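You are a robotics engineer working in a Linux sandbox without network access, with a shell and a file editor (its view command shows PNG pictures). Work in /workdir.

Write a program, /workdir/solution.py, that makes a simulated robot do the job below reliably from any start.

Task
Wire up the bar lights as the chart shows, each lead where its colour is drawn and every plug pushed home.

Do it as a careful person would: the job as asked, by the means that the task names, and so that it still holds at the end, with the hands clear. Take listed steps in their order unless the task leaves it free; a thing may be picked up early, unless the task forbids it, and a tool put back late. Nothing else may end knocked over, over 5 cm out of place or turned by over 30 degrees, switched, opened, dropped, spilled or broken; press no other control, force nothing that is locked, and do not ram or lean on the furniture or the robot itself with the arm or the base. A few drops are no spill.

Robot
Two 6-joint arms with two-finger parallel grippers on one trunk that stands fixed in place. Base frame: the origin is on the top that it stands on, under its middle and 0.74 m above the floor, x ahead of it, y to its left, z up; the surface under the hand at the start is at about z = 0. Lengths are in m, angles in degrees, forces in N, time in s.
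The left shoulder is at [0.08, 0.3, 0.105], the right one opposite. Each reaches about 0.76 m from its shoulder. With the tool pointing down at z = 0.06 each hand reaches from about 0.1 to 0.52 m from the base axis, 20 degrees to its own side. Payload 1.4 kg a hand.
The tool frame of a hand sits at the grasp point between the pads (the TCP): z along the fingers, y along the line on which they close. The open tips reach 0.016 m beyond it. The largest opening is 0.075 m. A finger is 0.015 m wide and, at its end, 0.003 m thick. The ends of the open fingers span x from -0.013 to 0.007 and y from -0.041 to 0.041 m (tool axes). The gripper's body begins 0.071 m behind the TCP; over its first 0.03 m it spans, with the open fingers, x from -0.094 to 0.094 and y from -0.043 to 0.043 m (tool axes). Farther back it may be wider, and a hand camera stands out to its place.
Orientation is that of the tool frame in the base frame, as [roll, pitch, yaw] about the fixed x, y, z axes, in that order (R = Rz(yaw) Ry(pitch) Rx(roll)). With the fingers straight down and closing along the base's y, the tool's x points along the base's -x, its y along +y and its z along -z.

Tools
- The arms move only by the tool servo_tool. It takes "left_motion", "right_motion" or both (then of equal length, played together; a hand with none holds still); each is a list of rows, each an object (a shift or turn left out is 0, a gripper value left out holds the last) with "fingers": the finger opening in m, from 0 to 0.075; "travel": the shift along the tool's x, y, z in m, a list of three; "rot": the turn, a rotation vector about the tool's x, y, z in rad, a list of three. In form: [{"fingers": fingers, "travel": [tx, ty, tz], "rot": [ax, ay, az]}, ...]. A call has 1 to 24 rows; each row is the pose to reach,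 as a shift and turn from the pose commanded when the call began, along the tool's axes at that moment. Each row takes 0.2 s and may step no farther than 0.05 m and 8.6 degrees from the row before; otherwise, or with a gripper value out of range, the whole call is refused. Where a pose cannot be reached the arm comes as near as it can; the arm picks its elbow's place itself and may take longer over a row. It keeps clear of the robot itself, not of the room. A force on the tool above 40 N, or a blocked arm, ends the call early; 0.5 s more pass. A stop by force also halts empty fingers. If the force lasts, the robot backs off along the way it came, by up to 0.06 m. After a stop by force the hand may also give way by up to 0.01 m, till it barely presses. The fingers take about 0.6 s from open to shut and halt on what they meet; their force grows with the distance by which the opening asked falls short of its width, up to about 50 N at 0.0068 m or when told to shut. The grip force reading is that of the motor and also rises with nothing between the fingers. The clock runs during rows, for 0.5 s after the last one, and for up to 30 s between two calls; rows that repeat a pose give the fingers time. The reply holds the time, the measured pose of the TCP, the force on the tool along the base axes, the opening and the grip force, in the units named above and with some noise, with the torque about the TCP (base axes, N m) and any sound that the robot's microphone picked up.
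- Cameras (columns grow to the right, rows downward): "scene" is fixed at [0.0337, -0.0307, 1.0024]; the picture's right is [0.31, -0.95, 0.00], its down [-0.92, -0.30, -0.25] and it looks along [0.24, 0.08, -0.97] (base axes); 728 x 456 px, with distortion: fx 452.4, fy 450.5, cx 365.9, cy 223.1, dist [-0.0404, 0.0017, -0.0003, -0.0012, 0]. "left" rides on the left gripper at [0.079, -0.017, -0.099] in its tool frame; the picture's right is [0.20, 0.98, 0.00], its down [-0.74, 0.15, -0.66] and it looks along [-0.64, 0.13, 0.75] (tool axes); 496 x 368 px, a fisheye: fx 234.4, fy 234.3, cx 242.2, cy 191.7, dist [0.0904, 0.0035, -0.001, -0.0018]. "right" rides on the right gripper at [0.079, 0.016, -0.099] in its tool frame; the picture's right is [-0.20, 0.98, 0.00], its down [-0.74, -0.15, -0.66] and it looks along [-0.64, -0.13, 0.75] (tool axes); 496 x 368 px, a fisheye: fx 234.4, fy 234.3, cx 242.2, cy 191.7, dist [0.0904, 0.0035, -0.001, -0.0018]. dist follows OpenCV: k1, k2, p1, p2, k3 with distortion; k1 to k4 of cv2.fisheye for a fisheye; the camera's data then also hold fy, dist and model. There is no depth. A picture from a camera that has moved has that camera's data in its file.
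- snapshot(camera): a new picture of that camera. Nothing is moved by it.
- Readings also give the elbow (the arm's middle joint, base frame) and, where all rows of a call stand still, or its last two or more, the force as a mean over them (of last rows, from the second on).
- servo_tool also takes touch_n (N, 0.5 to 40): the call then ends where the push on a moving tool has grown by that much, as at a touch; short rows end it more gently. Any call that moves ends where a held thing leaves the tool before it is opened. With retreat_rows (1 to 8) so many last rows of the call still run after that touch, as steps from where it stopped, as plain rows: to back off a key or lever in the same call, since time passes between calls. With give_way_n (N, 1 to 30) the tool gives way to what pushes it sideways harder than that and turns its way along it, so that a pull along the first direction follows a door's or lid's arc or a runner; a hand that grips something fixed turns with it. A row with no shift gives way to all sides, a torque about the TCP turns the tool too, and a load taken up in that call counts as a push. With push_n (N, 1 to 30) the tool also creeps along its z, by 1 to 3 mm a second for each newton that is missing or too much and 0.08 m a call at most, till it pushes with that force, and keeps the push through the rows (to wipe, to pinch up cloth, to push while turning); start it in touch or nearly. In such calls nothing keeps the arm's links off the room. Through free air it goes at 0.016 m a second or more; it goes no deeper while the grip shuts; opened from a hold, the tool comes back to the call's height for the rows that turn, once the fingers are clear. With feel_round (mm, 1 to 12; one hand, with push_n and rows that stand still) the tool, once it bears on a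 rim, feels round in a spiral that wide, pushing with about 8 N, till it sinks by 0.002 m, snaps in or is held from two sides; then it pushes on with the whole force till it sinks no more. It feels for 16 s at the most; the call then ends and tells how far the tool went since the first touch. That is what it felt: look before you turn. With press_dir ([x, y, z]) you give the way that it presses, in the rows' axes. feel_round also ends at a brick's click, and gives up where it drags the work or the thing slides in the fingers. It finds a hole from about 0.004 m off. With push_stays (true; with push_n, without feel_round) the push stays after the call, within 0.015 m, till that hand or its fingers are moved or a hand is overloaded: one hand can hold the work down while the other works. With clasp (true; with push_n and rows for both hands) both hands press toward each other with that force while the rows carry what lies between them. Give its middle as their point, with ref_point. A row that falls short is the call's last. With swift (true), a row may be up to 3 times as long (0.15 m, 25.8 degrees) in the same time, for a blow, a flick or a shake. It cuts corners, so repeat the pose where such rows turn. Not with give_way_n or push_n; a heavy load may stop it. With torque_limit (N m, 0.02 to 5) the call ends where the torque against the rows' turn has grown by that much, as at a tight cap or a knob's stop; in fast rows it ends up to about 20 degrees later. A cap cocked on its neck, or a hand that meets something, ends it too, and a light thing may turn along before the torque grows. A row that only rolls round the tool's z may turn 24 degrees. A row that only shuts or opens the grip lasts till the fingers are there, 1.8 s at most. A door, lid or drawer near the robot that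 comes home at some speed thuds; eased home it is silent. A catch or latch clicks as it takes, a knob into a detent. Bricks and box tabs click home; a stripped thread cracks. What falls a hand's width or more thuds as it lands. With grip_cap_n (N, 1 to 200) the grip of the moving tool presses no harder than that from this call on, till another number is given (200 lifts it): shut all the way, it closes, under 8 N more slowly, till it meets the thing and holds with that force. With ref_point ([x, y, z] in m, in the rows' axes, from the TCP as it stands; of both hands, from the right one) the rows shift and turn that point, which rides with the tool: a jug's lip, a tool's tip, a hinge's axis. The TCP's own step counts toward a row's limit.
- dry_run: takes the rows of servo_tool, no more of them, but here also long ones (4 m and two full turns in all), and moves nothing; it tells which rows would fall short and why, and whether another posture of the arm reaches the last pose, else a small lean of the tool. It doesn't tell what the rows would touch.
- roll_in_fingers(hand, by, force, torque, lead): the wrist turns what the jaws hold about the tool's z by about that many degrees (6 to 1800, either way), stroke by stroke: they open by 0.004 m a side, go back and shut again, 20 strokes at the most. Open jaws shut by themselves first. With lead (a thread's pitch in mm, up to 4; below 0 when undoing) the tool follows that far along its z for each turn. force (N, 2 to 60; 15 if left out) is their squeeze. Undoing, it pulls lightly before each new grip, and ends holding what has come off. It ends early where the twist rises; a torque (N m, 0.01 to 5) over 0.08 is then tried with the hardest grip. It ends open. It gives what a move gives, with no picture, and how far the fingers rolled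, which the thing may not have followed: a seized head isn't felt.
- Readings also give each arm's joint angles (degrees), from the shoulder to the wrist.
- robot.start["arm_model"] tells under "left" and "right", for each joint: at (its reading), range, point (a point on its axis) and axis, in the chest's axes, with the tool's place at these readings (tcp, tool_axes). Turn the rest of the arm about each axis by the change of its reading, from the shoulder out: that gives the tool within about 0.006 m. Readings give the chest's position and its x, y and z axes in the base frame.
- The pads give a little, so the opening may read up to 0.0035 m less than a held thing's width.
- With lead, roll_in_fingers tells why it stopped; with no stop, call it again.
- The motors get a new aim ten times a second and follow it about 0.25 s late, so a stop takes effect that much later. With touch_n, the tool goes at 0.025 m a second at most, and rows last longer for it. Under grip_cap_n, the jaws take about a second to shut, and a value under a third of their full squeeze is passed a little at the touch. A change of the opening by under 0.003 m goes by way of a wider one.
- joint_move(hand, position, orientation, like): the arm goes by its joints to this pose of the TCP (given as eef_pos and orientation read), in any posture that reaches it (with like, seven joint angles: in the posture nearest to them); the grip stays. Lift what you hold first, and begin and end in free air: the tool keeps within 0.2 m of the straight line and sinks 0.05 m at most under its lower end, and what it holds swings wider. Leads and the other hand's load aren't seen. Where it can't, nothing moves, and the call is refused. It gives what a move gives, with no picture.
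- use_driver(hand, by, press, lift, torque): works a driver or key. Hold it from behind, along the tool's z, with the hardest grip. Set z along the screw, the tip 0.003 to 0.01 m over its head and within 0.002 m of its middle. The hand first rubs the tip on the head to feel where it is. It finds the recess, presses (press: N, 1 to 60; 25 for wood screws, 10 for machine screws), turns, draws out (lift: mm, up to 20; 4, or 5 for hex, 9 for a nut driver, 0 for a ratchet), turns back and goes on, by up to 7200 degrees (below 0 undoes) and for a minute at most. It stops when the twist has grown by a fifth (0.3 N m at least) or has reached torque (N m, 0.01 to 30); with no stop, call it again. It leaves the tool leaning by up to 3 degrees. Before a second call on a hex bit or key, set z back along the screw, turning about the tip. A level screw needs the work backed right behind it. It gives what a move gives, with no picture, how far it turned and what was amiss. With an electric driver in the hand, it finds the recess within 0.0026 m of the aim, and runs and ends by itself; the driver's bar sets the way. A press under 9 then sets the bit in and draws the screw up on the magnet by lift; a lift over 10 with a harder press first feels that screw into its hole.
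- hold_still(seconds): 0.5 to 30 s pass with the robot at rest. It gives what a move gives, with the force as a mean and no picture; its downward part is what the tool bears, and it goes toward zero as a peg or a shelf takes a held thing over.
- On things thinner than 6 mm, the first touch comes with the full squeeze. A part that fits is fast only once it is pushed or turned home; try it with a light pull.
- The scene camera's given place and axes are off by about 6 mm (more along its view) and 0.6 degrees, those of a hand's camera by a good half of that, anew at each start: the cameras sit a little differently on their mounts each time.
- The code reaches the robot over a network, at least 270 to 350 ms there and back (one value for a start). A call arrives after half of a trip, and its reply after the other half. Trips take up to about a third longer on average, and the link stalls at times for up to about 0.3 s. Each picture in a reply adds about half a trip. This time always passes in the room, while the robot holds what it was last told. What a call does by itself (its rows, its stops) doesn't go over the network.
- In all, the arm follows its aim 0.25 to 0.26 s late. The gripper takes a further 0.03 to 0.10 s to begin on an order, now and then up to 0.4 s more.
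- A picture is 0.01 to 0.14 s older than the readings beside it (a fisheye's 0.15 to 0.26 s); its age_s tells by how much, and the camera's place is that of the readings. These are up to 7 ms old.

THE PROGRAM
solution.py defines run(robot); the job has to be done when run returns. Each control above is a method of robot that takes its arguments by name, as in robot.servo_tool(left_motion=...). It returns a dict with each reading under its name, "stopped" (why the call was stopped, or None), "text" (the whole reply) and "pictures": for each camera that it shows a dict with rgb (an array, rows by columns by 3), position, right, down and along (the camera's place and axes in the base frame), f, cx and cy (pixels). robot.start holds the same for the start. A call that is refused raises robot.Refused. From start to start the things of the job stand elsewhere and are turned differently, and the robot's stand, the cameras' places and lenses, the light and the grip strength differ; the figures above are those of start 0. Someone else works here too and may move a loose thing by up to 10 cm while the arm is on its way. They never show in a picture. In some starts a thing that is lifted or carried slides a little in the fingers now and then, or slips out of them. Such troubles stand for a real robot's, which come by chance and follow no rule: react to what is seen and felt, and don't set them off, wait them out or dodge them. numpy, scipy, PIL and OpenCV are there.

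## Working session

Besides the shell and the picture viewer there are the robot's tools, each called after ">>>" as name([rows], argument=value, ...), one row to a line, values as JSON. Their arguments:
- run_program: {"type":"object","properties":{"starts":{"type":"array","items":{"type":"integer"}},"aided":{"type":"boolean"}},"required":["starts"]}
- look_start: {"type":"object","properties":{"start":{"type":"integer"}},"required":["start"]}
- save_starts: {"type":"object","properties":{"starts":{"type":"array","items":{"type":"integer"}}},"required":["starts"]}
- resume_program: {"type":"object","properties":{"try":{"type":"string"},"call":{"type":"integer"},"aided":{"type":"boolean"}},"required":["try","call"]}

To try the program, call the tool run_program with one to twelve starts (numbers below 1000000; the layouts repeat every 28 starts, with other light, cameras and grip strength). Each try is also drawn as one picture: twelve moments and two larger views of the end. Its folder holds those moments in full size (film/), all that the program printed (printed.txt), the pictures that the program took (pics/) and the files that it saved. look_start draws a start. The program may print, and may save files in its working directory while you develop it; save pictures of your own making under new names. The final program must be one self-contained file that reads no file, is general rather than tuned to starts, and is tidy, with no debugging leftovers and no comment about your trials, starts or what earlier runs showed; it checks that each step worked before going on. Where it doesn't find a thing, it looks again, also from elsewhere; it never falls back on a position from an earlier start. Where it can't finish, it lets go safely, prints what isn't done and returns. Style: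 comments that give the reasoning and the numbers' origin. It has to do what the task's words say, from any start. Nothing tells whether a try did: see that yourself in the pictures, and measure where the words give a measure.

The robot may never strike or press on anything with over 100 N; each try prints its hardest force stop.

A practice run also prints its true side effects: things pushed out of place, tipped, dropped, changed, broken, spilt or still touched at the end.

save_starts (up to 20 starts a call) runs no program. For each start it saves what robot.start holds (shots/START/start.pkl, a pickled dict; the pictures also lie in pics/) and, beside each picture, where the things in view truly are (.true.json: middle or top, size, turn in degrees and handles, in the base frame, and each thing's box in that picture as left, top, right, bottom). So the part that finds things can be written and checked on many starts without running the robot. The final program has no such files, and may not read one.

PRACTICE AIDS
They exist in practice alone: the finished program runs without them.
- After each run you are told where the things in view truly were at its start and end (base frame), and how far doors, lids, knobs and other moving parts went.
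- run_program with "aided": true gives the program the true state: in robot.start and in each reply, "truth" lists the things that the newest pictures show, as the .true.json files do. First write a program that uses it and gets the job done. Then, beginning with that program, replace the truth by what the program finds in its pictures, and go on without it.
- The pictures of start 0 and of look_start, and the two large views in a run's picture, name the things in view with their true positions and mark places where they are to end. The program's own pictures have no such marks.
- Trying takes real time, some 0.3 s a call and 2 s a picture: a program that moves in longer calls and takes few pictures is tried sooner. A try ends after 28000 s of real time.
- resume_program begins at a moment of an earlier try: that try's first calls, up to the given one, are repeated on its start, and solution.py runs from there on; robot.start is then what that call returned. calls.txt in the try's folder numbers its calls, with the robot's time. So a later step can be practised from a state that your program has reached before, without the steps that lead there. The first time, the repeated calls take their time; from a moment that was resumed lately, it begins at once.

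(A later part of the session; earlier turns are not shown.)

>>> run_program(starts=[132,133,135,136,137,138], aided=true)

```text
start 132: the program ran to its end; ended at 1008 s after 551 calls; force stops 0; side effects: none; picture: runs/024_start132/film.png
truly, at the start (base frame, m): red lead middle [0.376, -0.103, 0.002]; red plug middle [0.321, 0.041, 0.007], turned 22.0 degrees; red plug middle [0.366, 0.051, 0.007], turned -180.0 degrees; green lead middle [0.257, 0.262, 0.002]; green plug middle [0.241, 0.107, 0.007], turned 169.0 degrees; green plug middle [0.287, 0.109, 0.007], turned 7.0 degrees; yellow lead middle [0.344, 0.272, 0.002]; yellow plug middle [0.384, 0.124, 0.007], turned -162.0 degrees; yellow plug middle [0.426, 0.142, 0.007], turned 65.0 degrees; blue lead middle [0.279, -0.174, 0.002]; blue plug middle [0.184, -0.054, 0.007], turned -158.0 degrees; blue plug middle [0.223, -0.031, 0.007], turned 37.0 degrees; wiring chart middle [0.686, 0.054, 0.133], turned -92.0 degrees
truly, at the end (base frame, m): red lead middle [0.299, 0.212, 0.012]; red plug middle [0.435, 0.34, 0.039], turned -73.0 degrees; red plug middle [0.435, 0.108, 0.039], turned 82.0 degrees; green lead middle [0.301, 0.147, 0.018]; green plug middle [0.437, 0.225, 0.04], turned 146.0 degrees; green plug middle [0.438, 0.056, 0.04], turned -93.0 degrees; yellow lead middle [0.334, 0.089, 0.009]; yellow plug middle [0.435, -0.048, 0.039], turned -111.0 degrees; yellow plug middle [0.507, 0.178, 0.007], turned -89.0 degrees; blue lead middle [0.307, -0.149, 0.015]; blue plug middle [0.436, 0.004, 0.04], turned 74.0 degrees; blue plug middle [0.436, -0.3, 0.04], turned -79.0 degrees; rinser star middle [0.28, -0.86, 0.008], turned -78.0 degrees
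Trying again: the plug slipped out of the fingers.
Trying again: the plug isn't where it was.
Trying again: the plug isn't where it was.
Trying again: the plug isn't where it was.
Trying again: the plug isn't where it was.
Trying again: no hand can get at the plug.
Trying again: the plug isn't where it was.
Trying again: the plug isn't where it was.
Trying again: the plug isn't where it was.
Trying again: the plug isn't where it was.
Not done: socket 7 from the left (yellow) has no plug pushed home.

start 133: the program ran to its end; ended at 544 s after 328 calls; force stops 0; side effects: none; picture: runs/024_start133/film.png
truly, at the start (base frame, m): red lead middle [0.337, -0.263, 0.002]; red plug middle [0.321, -0.111, 0.007], turned 7.0 degrees; red plug middle [0.367, -0.113, 0.007], turned 165.0 degrees; green lead middle [0.221, 0.349, 0.002]; green plug middle [0.226, 0.193, 0.007], turned 177.0 degrees; green plug middle [0.271, 0.201, 0.007], turned 15.0 degrees; yellow lead middle [0.354, 0.249, 0.002]; yellow plug middle [0.36, 0.095, 0.007], turned -175.0 degrees; yellow plug middle [0.405, 0.103, 0.007], turned 48.0 degrees; blue lead middle [0.212, -0.087, 0.002]; blue plug middle [0.173, 0.062, 0.007], turned 178.0 degrees; blue plug middle [0.219, 0.066, 0.007], turned 13.0 degrees; wiring chart middle [0.658, 0.084, 0.133], turned -85.0 degrees
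truly, at the end (base frame, m): red lead middle [0.362, 0.16, 0.022]; red plug middle [0.435, 0.108, 0.039], turned -64.0 degrees; red plug middle [0.435, 0.34, 0.039], turned -87.0 degrees; green lead middle [0.29, 0.145, 0.015]; green plug middle [0.437, 0.056, 0.039], turned 109.0 degrees; green plug middle [0.438, 0.225, 0.04], turned 106.0 degrees; yellow lead middle [0.369, -0.028, 0.024]; yellow plug middle [0.435, -0.048, 0.039], turned 147.0 degrees; yellow plug middle [0.435, -0.175, 0.039], turned 92.0 degrees; blue lead middle [0.307, -0.149, 0.015]; blue plug middle [0.436, 0.004, 0.039], turned -64.0 degrees; blue plug middle [0.436, -0.3, 0.04], turned 22.0 degrees; rinser star middle [0.28, -0.86, 0.008], turned -78.0 degrees

start 135: the program ran to its end; ended at 687 s after 401 calls; force stops 0; side effects: none; picture: runs/024_start135/film.png
truly, at the start (base frame, m): red lead middle [0.371, -0.214, 0.002]; red plug middle [0.381, -0.067, 0.007], turned 153.0 degrees; red plug middle [0.427, -0.067, 0.007], turned 60.0 degrees; green lead middle [0.185, 0.237, 0.002]; green plug middle [0.238, 0.09, 0.007], turned -164.0 degrees; green plug middle [0.279, 0.112, 0.007], turned 33.0 degrees; yellow lead middle [0.337, 0.223, 0.002]; yellow plug middle [0.356, 0.07, 0.007], turned -170.0 degrees; yellow plug middle [0.401, 0.083, 0.007], turned 53.0 degrees; blue lead middle [0.225, -0.236, 0.002]; blue plug middle [0.222, -0.083, 0.007], turned 165.0 degrees; blue plug middle [0.267, -0.088, 0.007], turned 0.0 degrees; wiring chart middle [0.676, 0.023, 0.133], turned -89.0 degrees
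truly, at the end (base frame, m): red lead middle [0.314, 0.27, 0.017]; red plug middle [0.435, 0.158, 0.039], turned 86.0 degrees; red plug middle [0.435, 0.39, 0.039], turned 84.0 degrees; green lead middle [0.29, 0.195, 0.015]; green plug middle [0.438, 0.106, 0.04], turned -96.0 degrees; green plug middle [0.438, 0.275, 0.04], turned -98.0 degrees; yellow lead middle [0.351, -0.048, 0.027]; yellow plug middle [0.435, -0.124, 0.041], turned 80.0 degrees; yellow plug middle [0.435, 0.001, 0.04], turned 115.0 degrees; blue lead middle [0.307, -0.1, 0.013]; blue plug middle [0.435, 0.054, 0.038], turned -72.0 degrees; blue plug middle [0.435, -0.25, 0.039], turned -61.0 degrees; rinser star middle [0.28, -0.81, 0.008], turned -78.0 degrees

start 136: the program ran to its end; ended at 528 s after 317 calls; force stops 0; side effects: none; picture: runs/024_start136/film.png
truly, at the start (base frame, m): red lead middle [0.356, -0.207, 0.003]; red plug middle [0.373, -0.054, 0.007], turned -14.0 degrees; red plug middle [0.417, -0.07, 0.007], turned -16.0 degrees; green lead middle [0.235, 0.156, 0.002]; green plug middle [0.212, 0.002, 0.007], turned 167.0 degrees; green plug middle [0.259, 0.002, 0.007], turned 5.0 degrees; yellow lead middle [0.408, 0.204, 0.002]; yellow plug middle [0.361, 0.076, 0.007], turned 121.0 degrees; yellow plug middle [0.398, 0.048, 0.007], turned 101.0 degrees; blue lead middle [0.339, -0.3, 0.002]; blue plug middle [0.297, -0.152, 0.007], turned 178.0 degrees; blue plug middle [0.343, -0.146, 0.007], turned -179.0 degrees; wiring chart middle [0.666, 0.03, 0.133], turned -89.0 degrees
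truly, at the end (base frame, m): red lead middle [0.298, 0.211, 0.014]; red plug middle [0.435, 0.34, 0.039], turned 72.0 degrees; red plug middle [0.435, 0.108, 0.04], turned 68.0 degrees; green lead middle [0.315, 0.173, 0.018]; green plug middle [0.438, 0.225, 0.039], turned 111.0 degrees; green plug middle [0.437, 0.056, 0.04], turned -110.0 degrees; yellow lead middle [0.289, -0.116, 0.013]; yellow plug middle [0.435, -0.175, 0.039], turned 98.0 degrees; yellow plug middle [0.435, -0.048, 0.039], turned 104.0 degrees; blue lead middle [0.308, -0.149, 0.014]; blue plug middle [0.435, 0.004, 0.039], turned -42.0 degrees; blue plug middle [0.436, -0.3, 0.04], turned 86.0 degrees; rinser star middle [0.28, -0.86, 0.008], turned -78.0 degrees
Trying again: the plug isn't where it was.

start 137: the program ran to its end; ended at 580 s after 351 calls; force stops 0; side effects: none; picture: runs/024_start137/film.png
truly, at the start (base frame, m): red lead middle [0.381, -0.186, 0.002]; red plug middle [0.398, -0.054, 0.007], turned 170.0 degrees; red plug middle [0.442, -0.042, 0.007], turned 27.0 degrees; green lead middle [0.285, 0.337, 0.002]; green plug middle [0.242, 0.187, 0.007], turned 160.0 degrees; green plug middle [0.288, 0.181, 0.007], turned -3.0 degrees; yellow lead middle [0.349, 0.265, 0.002]; yellow plug middle [0.319, 0.114, 0.007], turned 172.0 degrees; yellow plug middle [0.366, 0.112, 0.007], turned 35.0 degrees; blue lead middle [0.238, -0.071, 0.002]; blue plug middle [0.2, 0.078, 0.007], turned 178.0 degrees; blue plug middle [0.246, 0.083, 0.007], turned 13.0 degrees; wiring chart middle [0.678, 0.08, 0.133], turned -89.0 degrees
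truly, at the end (base frame, m): red lead middle [0.32, 0.284, 0.014]; red plug middle [0.435, 0.158, 0.039], turned 84.0 degrees; red plug middle [0.435, 0.39, 0.039], turned -71.0 degrees; green lead middle [0.292, 0.206, 0.014]; green plug middle [0.438, 0.106, 0.039], turned -133.0 degrees; green plug middle [0.438, 0.275, 0.04], turned 96.0 degrees; yellow lead middle [0.296, -0.053, 0.014]; yellow plug middle [0.435, 0.002, 0.039], turned -157.0 degrees; yellow plug middle [0.435, -0.125, 0.039], turned 105.0 degrees; blue lead middle [0.401, -0.146, 0.025]; blue plug middle [0.436, -0.25, 0.04], turned -82.0 degrees; blue plug middle [0.435, 0.054, 0.039], turned -86.0 degrees; rinser star middle [0.28, -0.81, 0.008], turned -78.0 degrees
Trying again: the plug isn't where it was.

start 138: the program ran to its end; ended at 1043 s after 625 calls; force stops 0; side effects: none; picture: runs/024_start138/film.png
truly, at the start (base frame, m): red lead middle [0.239, -0.047, 0.003]; red plug middle [0.293, 0.092, 0.006], turned -19.0 degrees; red plug middle [0.334, 0.077, 0.006], turned -31.0 degrees; green lead middle [0.28, 0.445, 0.002]; green plug middle [0.246, 0.292, 0.007], turned 163.0 degrees; green plug middle [0.292, 0.289, 0.007], turned 1.0 degrees; yellow lead middle [0.385, 0.386, 0.002]; yellow plug middle [0.371, 0.24, 0.007], turned 156.0 degrees; yellow plug middle [0.416, 0.232, 0.007], turned 115.0 degrees; blue lead middle [0.208, -0.136, 0.004]; blue plug middle [0.194, 0.015, 0.007], turned -8.0 degrees; blue plug middle [0.251, 0.015, 0.007], turned -36.0 degrees; wiring chart middle [0.655, 0.224, 0.133], turned -82.0 degrees
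truly, at the end (base frame, m): red lead middle [0.37, 0.372, 0.028]; red plug middle [0.435, 0.44, 0.039], turned -94.0 degrees; red plug middle [0.435, 0.208, 0.039], turned -106.0 degrees; green lead middle [0.29, 0.246, 0.016]; green plug middle [0.438, 0.156, 0.04], turned -92.0 degrees; green plug middle [0.438, 0.325, 0.04], turned -91.0 degrees; yellow lead middle [0.297, -0.002, 0.014]; yellow plug middle [0.435, 0.052, 0.039], turned 117.0 degrees; yellow plug middle [0.435, -0.075, 0.039], turned 94.0 degrees; blue lead middle [0.327, -0.025, 0.034]; blue plug middle [0.436, 0.104, 0.039], turned -100.0 degrees; blue plug middle [0.435, -0.199, 0.039], turned 16.0 degrees; rinser star middle [0.28, -0.76, 0.008], turned -78.0 degrees; splash ring middle [0.42, -0.83, 0.022], turned -90.0 degrees
Trying again: the fingers didn't close on the plug alone.
Trying again: a plug was pulled out of its socket.
Trying again: the fingers landed on something.
Trying again: the fingers landed on something.
Trying again: the fingers landed on something.
Trying again: the fingers landed on something.
Trying again: the fingers landed on something.
Trying again: the fingers landed on something.
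```

```bash
cd /workdir && ls runs | tail -30 && wc -l src/*.py && cat tools/ev.sh && df -h . | tail -1
```

```text
017_start6
017_start7
017_start8
018_start7
019_start10
019_start11
019_start12
019_start19
019_start4
019_start6
020_start112
020_start113
020_start115
020_start119
020_start121
020_start122
021_start125
021_start126
021_start127
021_start128
021_start129
021_start130
022_start129
023_start129
024_start132
024_start133
024_start135
024_start136
024_start137
024_start138
    30 src/0_const.py
   161 src/a_geom.py
   254 src/b_hand.py
   132 src/c_calib.py
    28 src/d2_chart.py
   456 src/d_vision.py
   815 src/e_job.py
    15 src/t_res.py
    36 src/z_dev.py
  1927 total
#!/bin/bash
# short event view of a log
grep -E "pop|^==|^\*\* IN|^!!|grip|spot|held |6N|push |pulled|stopped|reach|END|crossed \[np.True_, np.True_|hold |view.* low" /workdir/runs/$1/log.txt | sed 's/np\.//g; s/ from the left//; s/the commanded pose is now the measured one//; s/  */ /g' | awk '/grip/{g=$0;next} /view/{v=$2;next} /hold /{print g " v" v " |" $0; next} /spot/{s=$0;next} {if(s!="")print s; s=""; print}' | cut -c1-${2:-135}
/dev/vda        252G  3.4G   78G   5% /
```

```bash
cd /workdir && cat src/0_const.py src/a_geom.py src/b_hand.py
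```

```text
# ------------------------------------------------------------------ sizes

# The gripper in tool axes: the robot's data sheet, filled in from its own cameras' pictures.
# FINGER is the finger on the +y side, shut; FINGERTIP is the tips' corner on the camera's side.
FINGER = np.array([[0.007, 0, 0.016], [-0.008, 0, 0.016], [0.007, 0.003, 0.016], [-0.008, 0.003, 0.016],
                   [0.003, 0, -0.069], [0.003, 0.026, -0.052], [0.003, 0.02, -0.069],
                   [-0.063, 0, -0.042], [-0.063, 0, -0.069]])
FINGERTIP = np.array([0.0062, 0.0, 0.016])
PALM = np.array([[x, y, z] for x in (0.002, -0.09) for y in (-0.048, 0.048) for z in (-0.069, -0.25)])
CAMERA_SIZE = 0.04
ARM_RADIUS = 0.033                       # of the upper arm
WIDE = 0.075                             # the largest opening

# The leads and devices, as measured in the hand cameras' pictures.
COLOURS = ('red', 'green', 'blue', 'yellow')
BODY_LENGTH, BODY_RADIUS, PIN_RADIUS = 0.028, 0.0065, 0.0027
BOOT_END = -0.022                        # from the body's middle to where the bare cable begins
PIN_LENGTH = {'red': 0.010, 'green': 0.014, 'blue': 0.010, 'yellow': 0.010}    # green is a jack
ABOVE_SOCKET = 0.031                     # from the sockets up to the devices' tops
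# For each device: its first and last socket, how far its box reaches to the left and right of
# them, and how far its dome or bulb stands above its top.
DEVICES = ((0, 0, 0.12, 0.042, 0.0), (1, 1, 0.03, 0.03, 0.02), (2, 5, 0.031, 0.031, 0.0),
           (6, 6, 0.042, 0.042, 0.02), (7, 7, 0.042, 0.12, 0.02))

# A finger's far edge slants by 43 degrees. It stays about 7 mm off the device when the hand leans
# by LEAN and the pads' middle is at GRIP_AT from the middle of the plug's body.
LEAN, GRIP_AT = 35.0, -0.005
CABLE_AT = (-0.038, -0.054, -0.07, -0.09, -0.114, -0.142)    # for a plug that can't be got at
PAD_AHEAD = 0.005                        # from the fingertips' corner to the pads' middle
import collections
import contextlib
import itertools
import re

import cv2
import numpy as np
from scipy import ndimage
from scipy.spatial.transform import Rotation

# ------------------------------------------------------------------ geometry

X, Y, Z = np.eye(3)
FINGERS_DOWN = np.diag([-1.0, 1.0, -1.0])


def unit(v):
    return v / np.linalg.norm(v, axis=-1, keepdims=True)


def distance(a, b):
    return np.linalg.norm(a - b, axis=-1)


def turn(vector):
    """Rotation matrix of a rotation vector."""
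    return cv2.Rodrigues(np.asarray(vector, float))[0]


def turn_of(matrix):
    return Rotation.from_matrix(matrix).as_rotvec()


def angle_between(first, second):
    """Degrees between two rotation matrices."""
    return np.degrees(np.linalg.norm(turn_of(first.T @ second)))


def nearest_rotation(matrix):
    u, _, v = np.linalg.svd(matrix)
    return u @ v


def wrap(degrees):
    return (degrees + 180.0) % 360.0 - 180.0


def heading_of(v):
    return float(np.degrees(np.arctan2(v[1], v[0])))


def along_heading(degrees, dip=0.0):
    angle, dip = np.broadcast_arrays(np.radians(degrees), np.radians(dip))
    return np.stack([np.cos(angle) * np.cos(dip), np.sin(angle) * np.cos(dip), -np.sin(dip)], -1)


def attitude(heading=0.0, lean=0.0, roll=0.0):
    """Tool axes for a level plug that points along `heading`: the fingertips lead the wrist by
    `lean` along the plug, and the hand is rolled about the plug (tips to its left for roll > 0)."""
    h, l, r = np.radians([heading, lean, roll])
    return turn(h * Z) @ turn(r * X) @ turn(-l * Y) @ FINGERS_DOWN


def skin(corners, spacing):
    """Points about `spacing` apart on the lines between a solid's corners."""
    points = np.concatenate([np.linspace(a, b, int(np.linalg.norm(a - b) / spacing) + 2)
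                             for i, a in enumerate(corners) for b in corners[:i]])
    return points[np.unique(np.round(points / spacing), axis=0, return_index=True)[1]]


def clearance(points, boxes):
    """How near points come to upright boxes, each given as (low corner, high corner); below 0 inside."""
    return min(np.maximum(low - points, points - high).max(-1).min() for low, high in boxes)


def slab(height):
    """All that is lower than `height`, as a box."""
    return np.full(3, -2.0), np.array([2, 2, height])


class View:
    """One picture, with the camera's lens model and its best known pose."""

    def __init__(self, picture):
        self.rgb = picture['rgb']
        self.focal = np.array([picture['f'], picture.get('fy', picture['f'])])
        self.centre = np.array([picture['cx'], picture['cy']])
        self.dist = np.asarray(picture['dist'], float)
        self.fisheye = picture['model'] == 'fisheye'
        self.p = np.asarray(picture['position'], float)
        self.R = nearest_rotation(np.array([picture[k] for k in ('right', 'down', 'along')]).T)

    def pixels(self, points):
        x, y, z = np.moveaxis((np.asarray(points) - self.p) @ self.R, -1, 0)
        k = self.dist
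        if self.fisheye:
            r = np.hypot(x, y) + 1e-12
            t = np.minimum(np.arctan2(r, z), 1.5)
            gain = t * (1 + t**2 * (k[0] + t**2 * (k[1] + t**2 * (k[2] + t**2 * k[3])))) / r
            u, v = gain * x, gain * y
        else:
            a, b = x / np.maximum(z, 1e-3), y / np.maximum(z, 1e-3)
            r2 = np.minimum(a * a + b * b, 4.0)
            gain = 1 + r2 * (k[0] + r2 * (k[1] + r2 * k[4]))
            u = a * gain + 2 * k[2] * a * b + k[3] * (r2 + 2 * a * a)
            v = b * gain + 2 * k[3] * a * b + k[2] * (r2 + 2 * b * b)
        return np.stack([u, v], -1) * self.focal + self.centre

    def bearings(self, pixels):
        """Unit directions of pixels in the camera's own axes."""
        flat = ((np.asarray(pixels, float) - self.centre) / self.focal).reshape(-1, 1, 2)
        undistort = cv2.fisheye.undistortPoints if self.fisheye else cv2.undistortPoints
        flat = undistort(flat, np.eye(3), self.dist).reshape(-1, 2)
        return unit(np.c_[flat, np.ones(len(flat))])

    def on_plane(self, pixels, axis, value):
        """Where the pixels' rays meet the plane on which coordinate `axis` equals `value`."""
        rays = self.bearings(pixels) @ self.R.T
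        return self.p + rays * ((value - self.p[axis]) / rays[:, axis])[:, None]

    def sample(self, image, points):
        """The image's values at a 2-D array of points in space; 0 outside the picture."""
        at = self.pixels(points).astype(np.float32)
        return cv2.remap(image, at[..., 0], at[..., 1], cv2.INTER_LINEAR)


class Chain:
    """Forward and inverse kinematics of one arm, from robot.start['arm_model']."""

    JOINTS = [0, 1, 3, 4, 5, 6]          # the model's third entry is no joint on these arms

    def __init__(self, model, chest):
        self.rest = np.radians(model['at'])[self.JOINTS]
        self.low, self.high = np.radians(model['range'])[self.JOINTS].T
        self.points = np.array(model['point'])[self.JOINTS] + chest
        self.axes = unit(np.array(model['axis'])[self.JOINTS])
        self.tcp = np.array(model['tcp']) + chest
        self.tool = nearest_rotation(np.array(model['tool_axes']).T)

    def forward(self, q):
        """TCP, tool axes, and every joint's axis and point."""
        R, t = np.eye(3), np.zeros(3)
        axes, points = np.empty((6, 3)), np.empty((6, 3))
        for i in range(6):
            axes[i], points[i] = R @ self.axes[i], R @ self.points[i] + t
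            R = R @ turn(self.axes[i] * (q[i] - self.rest[i]))
            t = points[i] - R @ self.points[i]
        return R @ self.tcp + t, R @ self.tool, axes, points

    def inverse(self, p, R, q):
        """Joint angles near q for a pose, and what they miss it by (m, with 1 rad as 0.2 m)."""
        for _ in range(30):
            at, axes_at, axes, points = self.forward(q)
            miss = np.r_[p - at, 0.2 * cv2.Rodrigues(R @ axes_at.T)[0].ravel()]
            if np.linalg.norm(miss) < 5e-5:
                break
            J = np.vstack([np.cross(axes, at - points).T, 0.2 * axes.T])
            step = J.T @ np.linalg.solve(J @ J.T + 1e-4 * np.eye(6), miss)
            q = np.clip(q + step * min(1.0, 0.4 / np.abs(step).max()), self.low, self.high)
        return q, float(np.linalg.norm(miss))


# ------------------------------------------------------------------ the hands

# What is calibrated for each arm, with the spread expected of it: six joint offsets (the readings
# are said to be 2 to 6 degrees off), the camera's shift and turn on its mount (about 3 mm, more
# along its view, and 0.3 degrees), how far three joints sag (rad for each m of lever), and the
# TCP's error in the start posture ("some millimetres").
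ERROR_SPREAD = np.array([0.04] * 6 + [0.004] * 3 + [0.006] * 3 + [0.02] * 3 + [0.006] * 3)

# The joints' springs in N m a radian, from the torques that the readings give for a joint's lag.
STIFFNESS = np.array([80.0, 80.0, 80.0, 10.0, 10.0, 10.0])


class Hand:
    """One arm. Poses are true poses in the base frame unless they are named `read`."""

    def __init__(self, robot, name):
        self.robot, self.name = robot, name
        self.side = 1 if name == 'left' else -1
        self.chain = Chain(robot.start['arm_model'][name], np.array(robot.start['chest position']))
        self.errors = np.zeros(len(ERROR_SPREAD))
        self.snapped = False             # whether a plug was heard to go home since this was last cleared
        self.popped = False              # the same for a plug that was pulled out
        self.take(robot.start)
        # How the errors would move the TCP in the start posture; that part is taken out again.
        self.at_start = self.joint_effect(self.q, self.read_p)[:3]
        first = View(robot.start['pictures'][name])
        self.mount_p = self.read_R.T @ (first.p - self.read_p)
        self.mount_R = self.read_R.T @ first.R
        self.lens = first
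        self.aim_p, self.aim_R, self.aim_gap = self.read_p, self.read_R, WIDE
        self.aim_known = False           # the soft arm rests a little off its commanded pose
        self.first_q = self.q
        self.finger_points = skin(FINGER, 0.005)
        camera = self.mount_p + CAMERA_SIZE * (np.indices((2, 2, 2)).reshape(3, -1).T - 0.5)
        self.body_points = np.vstack([skin(np.maximum(PALM, -0.13), 0.012), skin(camera, 0.012)])
        self.held = None                 # the plug in the fingers, in tool axes
        self.held_gap = 0.0              # the opening at which it was gripped

    def take(self, reply):
        """Keep this arm's readings from a reply."""
        def value(key):
            return reply[f'{self.name}_{key}']
        self.reply = reply
        self.snapped |= 'snap' in str(reply.get('heard'))
        self.popped |= 'pop' in str(reply.get('heard'))
        self.read_p = np.array(value('eef_pos'))
        self.read_R = Rotation.from_euler('xyz', value('orientation'), degrees=True).as_matrix()
        self.q = np.radians(value('joint angles'))[Chain.JOINTS]
        self.gap = value('finger_gap')
        self.force = np.array(value('force'))

    @property
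    def holding(self):
        return self.held is not None and self.gap > 0.6 * self.held_gap

    def swing(self, places, heading):
        """How far a heading is turned from the arm's bearing to these places."""
        way = places - self.chain.points[0]
        return wrap(heading - np.degrees(np.arctan2(way[..., 1], way[..., 0])))

    def levers(self, q):
        """Levers of the hand's weight about shoulder, elbow and wrist."""
        _, _, axes, points = self.chain.forward(q)
        return np.cross(points[5] - points[1:4], -Z) @ axes[1]

    def offsets(self, q):
        return self.errors[:6] + np.r_[0, self.errors[12:15] * self.levers(q), 0, 0]

    def joint_effect(self, q, point):
        """How the joint offsets and sags shift and turn something that rides with the tool."""
        _, _, axes, points = self.chain.forward(q + self.offsets(q))
        joints = np.vstack([np.cross(axes, point - points).T, axes.T])
        return np.hstack([joints, np.zeros((6, 6)), joints[:, 1:4] * self.levers(q), np.zeros((6, 3))])

    def correction(self, q):
        """The rigid motion (R, t) that takes a read pose at these joint angles to the true one."""
        read_p, read_R, _, _ = self.chain.forward(q)
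        p, R, _, _ = self.chain.forward(q + self.offsets(q))
        R = R @ read_R.T
        return R, p - R @ read_p + self.errors[15:] - self.at_start @ self.errors

    @property
    def pose(self):
        R, t = self.correction(self.q)
        return R @ self.read_p + t, R @ self.read_R

    def place(self, view):
        """Give a view its calibrated pose. Returns how that pose (shift, turn) depends on the errors."""
        R, t = self.correction(view.q)
        view.tool_R = R @ view.read_R @ self.mount_R.T
        nominal = R @ view.read_p + t
        view.tool_p = nominal - view.tool_R @ self.mount_p
        view.p = nominal + view.tool_R @ self.errors[6:9]
        view.R = view.tool_R @ turn(self.errors[9:12]) @ self.mount_R
        effect = self.joint_effect(view.q, view.p)
        effect[:3] -= self.at_start
        effect[:, 6:12] = np.kron(np.eye(2), view.tool_R)
        effect[:3, 15:] = np.eye(3)
        return effect

    def look(self):
        view = View(self.robot.snapshot(camera=self.name)['pictures'][self.name])
        return self.adopt(view)

    def adopt(self, view):
        view.hand, view.q, view.gap, view.held = self, self.q, self.gap, self.held
        view.read_p, view.read_R = view.p, view.R
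        self.place(view)
        return view

    def mounted_lens(self):
        """This hand's camera with its calibrated pose in the tool's axes."""
        self.lens.p = self.mount_p + self.errors[6:9]
        self.lens.R = turn(self.errors[9:12]) @ self.mount_R
        return self.lens

    def open_view(self, gap, margin=10):
        """The part of this hand's pictures that its own gripper and the lens's rim leave free."""
        lens = self.mounted_lens()
        blocked = np.zeros(lens.rgb.shape[:2], np.uint8)
        solids = [FINGER * [1, s, 1] + [0, s * gap / 2, 0] for s in (1, -1)] + [PALM]
        for solid in solids:
            edges = (solid[:, None, None] + (solid[None, :, None] - solid[:, None, None])
                     * np.linspace(0, 1, 6)[:, None]).reshape(-1, 3)
            cv2.fillConvexPoly(blocked, cv2.convexHull(lens.pixels(edges).round().astype(np.int32)), 1)
        rows, columns = np.indices(blocked.shape)
        blocked[np.hypot(columns - lens.centre[0], rows - lens.centre[1]) > 270] = 1
        return ndimage.distance_transform_edt(blocked == 0) > margin

    def points(self, gap, with_plug=True):
        """Points on the gripper, its camera and a plug that it holds, in tool axes."""
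        parts = [(self.finger_points + gap / 2 * Y) * [1, side, 1] for side in (1, -1)]
        if self.held and with_plug:
            parts.append(self.held.centre + np.outer([0, 0.012, 0.024], self.held.axis))
        return np.vstack(parts + [self.body_points])

    def to_read(self, p, R, q):
        """The read pose at which the tool truly is at (p, R), its joint angles, and the miss."""
        for _ in range(2):
            turn_by, shift = self.correction(q)
            read_p, read_R = turn_by.T @ (p - shift), turn_by.T @ R
            q, miss = self.chain.inverse(read_p, read_R, q)
            if miss > 0.03:
                break
        return read_p, read_R, q, miss

    def reach(self, p, R, spare=3.0, bend=25.0):
        """Joint angles for a true pose, `spare` degrees inside their limits, with the elbow still
        bent by `bend` degrees and the hand clear of its own upper arm; or None."""
        if np.linalg.norm(p - self.chain.points[1]) > 0.76:
            return None
        guess, upright = self.first_q.copy(), [0, 5]
        turns = heading_of(p - self.chain.points[0]), self.swing(p, heading_of(np.cross(R[:, 1], Z)))
        guess[upright] = np.radians(turns) * self.chain.axes[upright, 2]
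        _, _, q, miss = self.to_read(p, R, np.clip(guess, self.chain.low, self.chain.high))
        room = np.degrees(np.minimum(q - self.chain.low, self.chain.high - q))
        fits = miss < 0.001 and room.min() > spare and np.degrees(q[2]) > bend
        return q if fits and self.off_own_arm(q) > 0.012 else None

    def off_own_arm(self, q):
        """How far the gripper and its camera stay from the upper arm."""
        at, axes, _, pivots = self.chain.forward(q)
        upper_arm = np.linspace(pivots[1], pivots[2], 14)
        return distance((at + self.body_points @ axes.T)[:, None], upper_arm).min() - ARM_RADIUS

    def send(self, rows, **options):
        """Play rows of (read position, read axes, opening) and keep track of the commanded pose.
        Returns whether they ran to their end."""
        for first in range(0, len(rows), 24):
            part = rows[first:first + 24]
            motion = [{'travel': (self.aim_R.T @ (p - self.aim_p)).tolist(),
                       'rot': turn_of(self.aim_R.T @ R).tolist(), 'fingers': float(min(gap, WIDE))}
                      for p, R, gap in part]
            reply = self.robot.servo_tool(**{f'{self.name}_motion': motion}, **options)
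            self.take(reply)
            jlog(self, part, reply) #DEV
            self.aim_p, self.aim_R, self.aim_gap = part[-1]
            if reply['stopped'] or any('out of reach' in key for key in reply):
                self.aim_p, self.aim_R, self.aim_known = self.read_p, self.read_R, False
                return False
        return True

    def reset_aim(self):
        """Rows count from the commanded pose, which no reading gives. So at the start and after a
        stop, the arm is commanded outright to where it stands."""
        pose = self.read_p, self.read_R
        with contextlib.suppress(self.robot.Refused):
            self.take(self.robot.joint_move(
                hand=self.name, position=self.reply[f'{self.name}_eef_pos'],
                orientation=self.reply[f'{self.name}_orientation'], like=self.reply[f'{self.name}_joint angles']))
            self.aim_p, self.aim_R, self.aim_known = *pose, True

    def glide(self, aims, step, gap=None, **options):
        """Go through read poses in straight lines, `step` metres and at most 8 degrees a row."""
        gap = self.aim_gap if gap is None else gap
        rows, last_p, last_R = [], self.aim_p, self.aim_R
        for p, R in aims:
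            swing = turn_of(last_R.T @ R)
            count = int(max(np.linalg.norm(p - last_p) / step, np.degrees(np.linalg.norm(swing)) / 8)) + 1
            rows += [(last_p + (p - last_p) * k / count, last_R @ turn(swing * k / count), gap)
                     for k in range(1, count + 1)]
            last_p, last_R = p, R
        return self.send(rows, **options)

    def move(self, *poses, step=0.02, gap=None, **options):
        """Go through true poses in straight lines."""
        return self.glide([self.to_read(p, R, self.q)[:2] for p, R in poses], step, gap, **options)

    def press(self, stages, point, step=0.02, gap=None):
        """Go through stages of (true position, axes, force), pressing with that force at `point`.
        Led there by position alone, the soft wrist would tip by about a degree for each newton and
        cock a plug in its socket; so each joint is aimed as far beyond its place as its spring needs."""
        aims = []
        for p, R, force in stages:
            q = self.to_read(p, R, self.q)[2]
            _, _, axes, pivots = self.chain.forward(q)
            q = q + np.cross(axes, point - pivots) @ force / STIFFNESS
            aims.append(self.chain.forward(np.clip(q, self.chain.low, self.chain.high))[:2])
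        return self.glide(aims, step, gap)

    def travel(self, p, R, boxes, gap=None):
        """Go to a true pose in free air by the joints, keeping off `boxes` and off the arm itself."""
        if not self.aim_known:
            self.reset_aim()
        gap = self.aim_gap if gap is None else gap
        goal = self.reach(p, R, 0.0, 0.0)
        if goal is None:
            goal = self.to_read(p, R, self.q)[2]
        points, share = self.points(max(gap, self.gap)), np.linspace(0, 1, 25)[:, None]
        options = []
        # Raising the shoulder makes an arch; opening the elbow as the shoulder leans makes a bow outward.
        for arch, bow in np.radians([[0, 0], [4, 0], [8, 0], [13, 0], [20, 0], [0, 15], [6, 28]]):
            detour = np.array([0, bow - arch, -bow, 0, 0, 0])
            path = self.q + (goal - self.q) * share + detour * np.sin(np.pi * share) ** 0.7
            room = []
            for q in path:
                (at, axes), (turn_by, shift) = self.chain.forward(q)[:2], self.correction(q)
                room.append(min(clearance((at + points @ axes.T) @ turn_by.T + shift, boxes), self.off_own_arm(q)))
            options.append((min(room), path))
            if min(room) >= min(0.015, room[0] - 0.002, room[-1] - 0.002):
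                break
        # Rows as long as allowed; a little over half of that with a lead trailing behind.
        step, aims = 0.028 if self.held else 0.045, [(self.aim_p, self.aim_R)]
        path = max(options, key=lambda option: option[0])[1]
        fine = [self.chain.forward(a + (b - a) * k)[:2] for a, b in zip(path, path[1:])
                for k in np.arange(1, 6) / 5]
        for pose, ahead in zip(fine, fine[1:]):
            if distance(ahead[0], aims[-1][0]) > step or angle_between(aims[-1][1], ahead[1]) > 8:
                aims.append(pose)
        return self.glide(aims[1:] + fine[-1:], step, gap)

    def fingers(self, gap, **options):
        return self.send([(self.aim_p, self.aim_R, gap)], **options)
```

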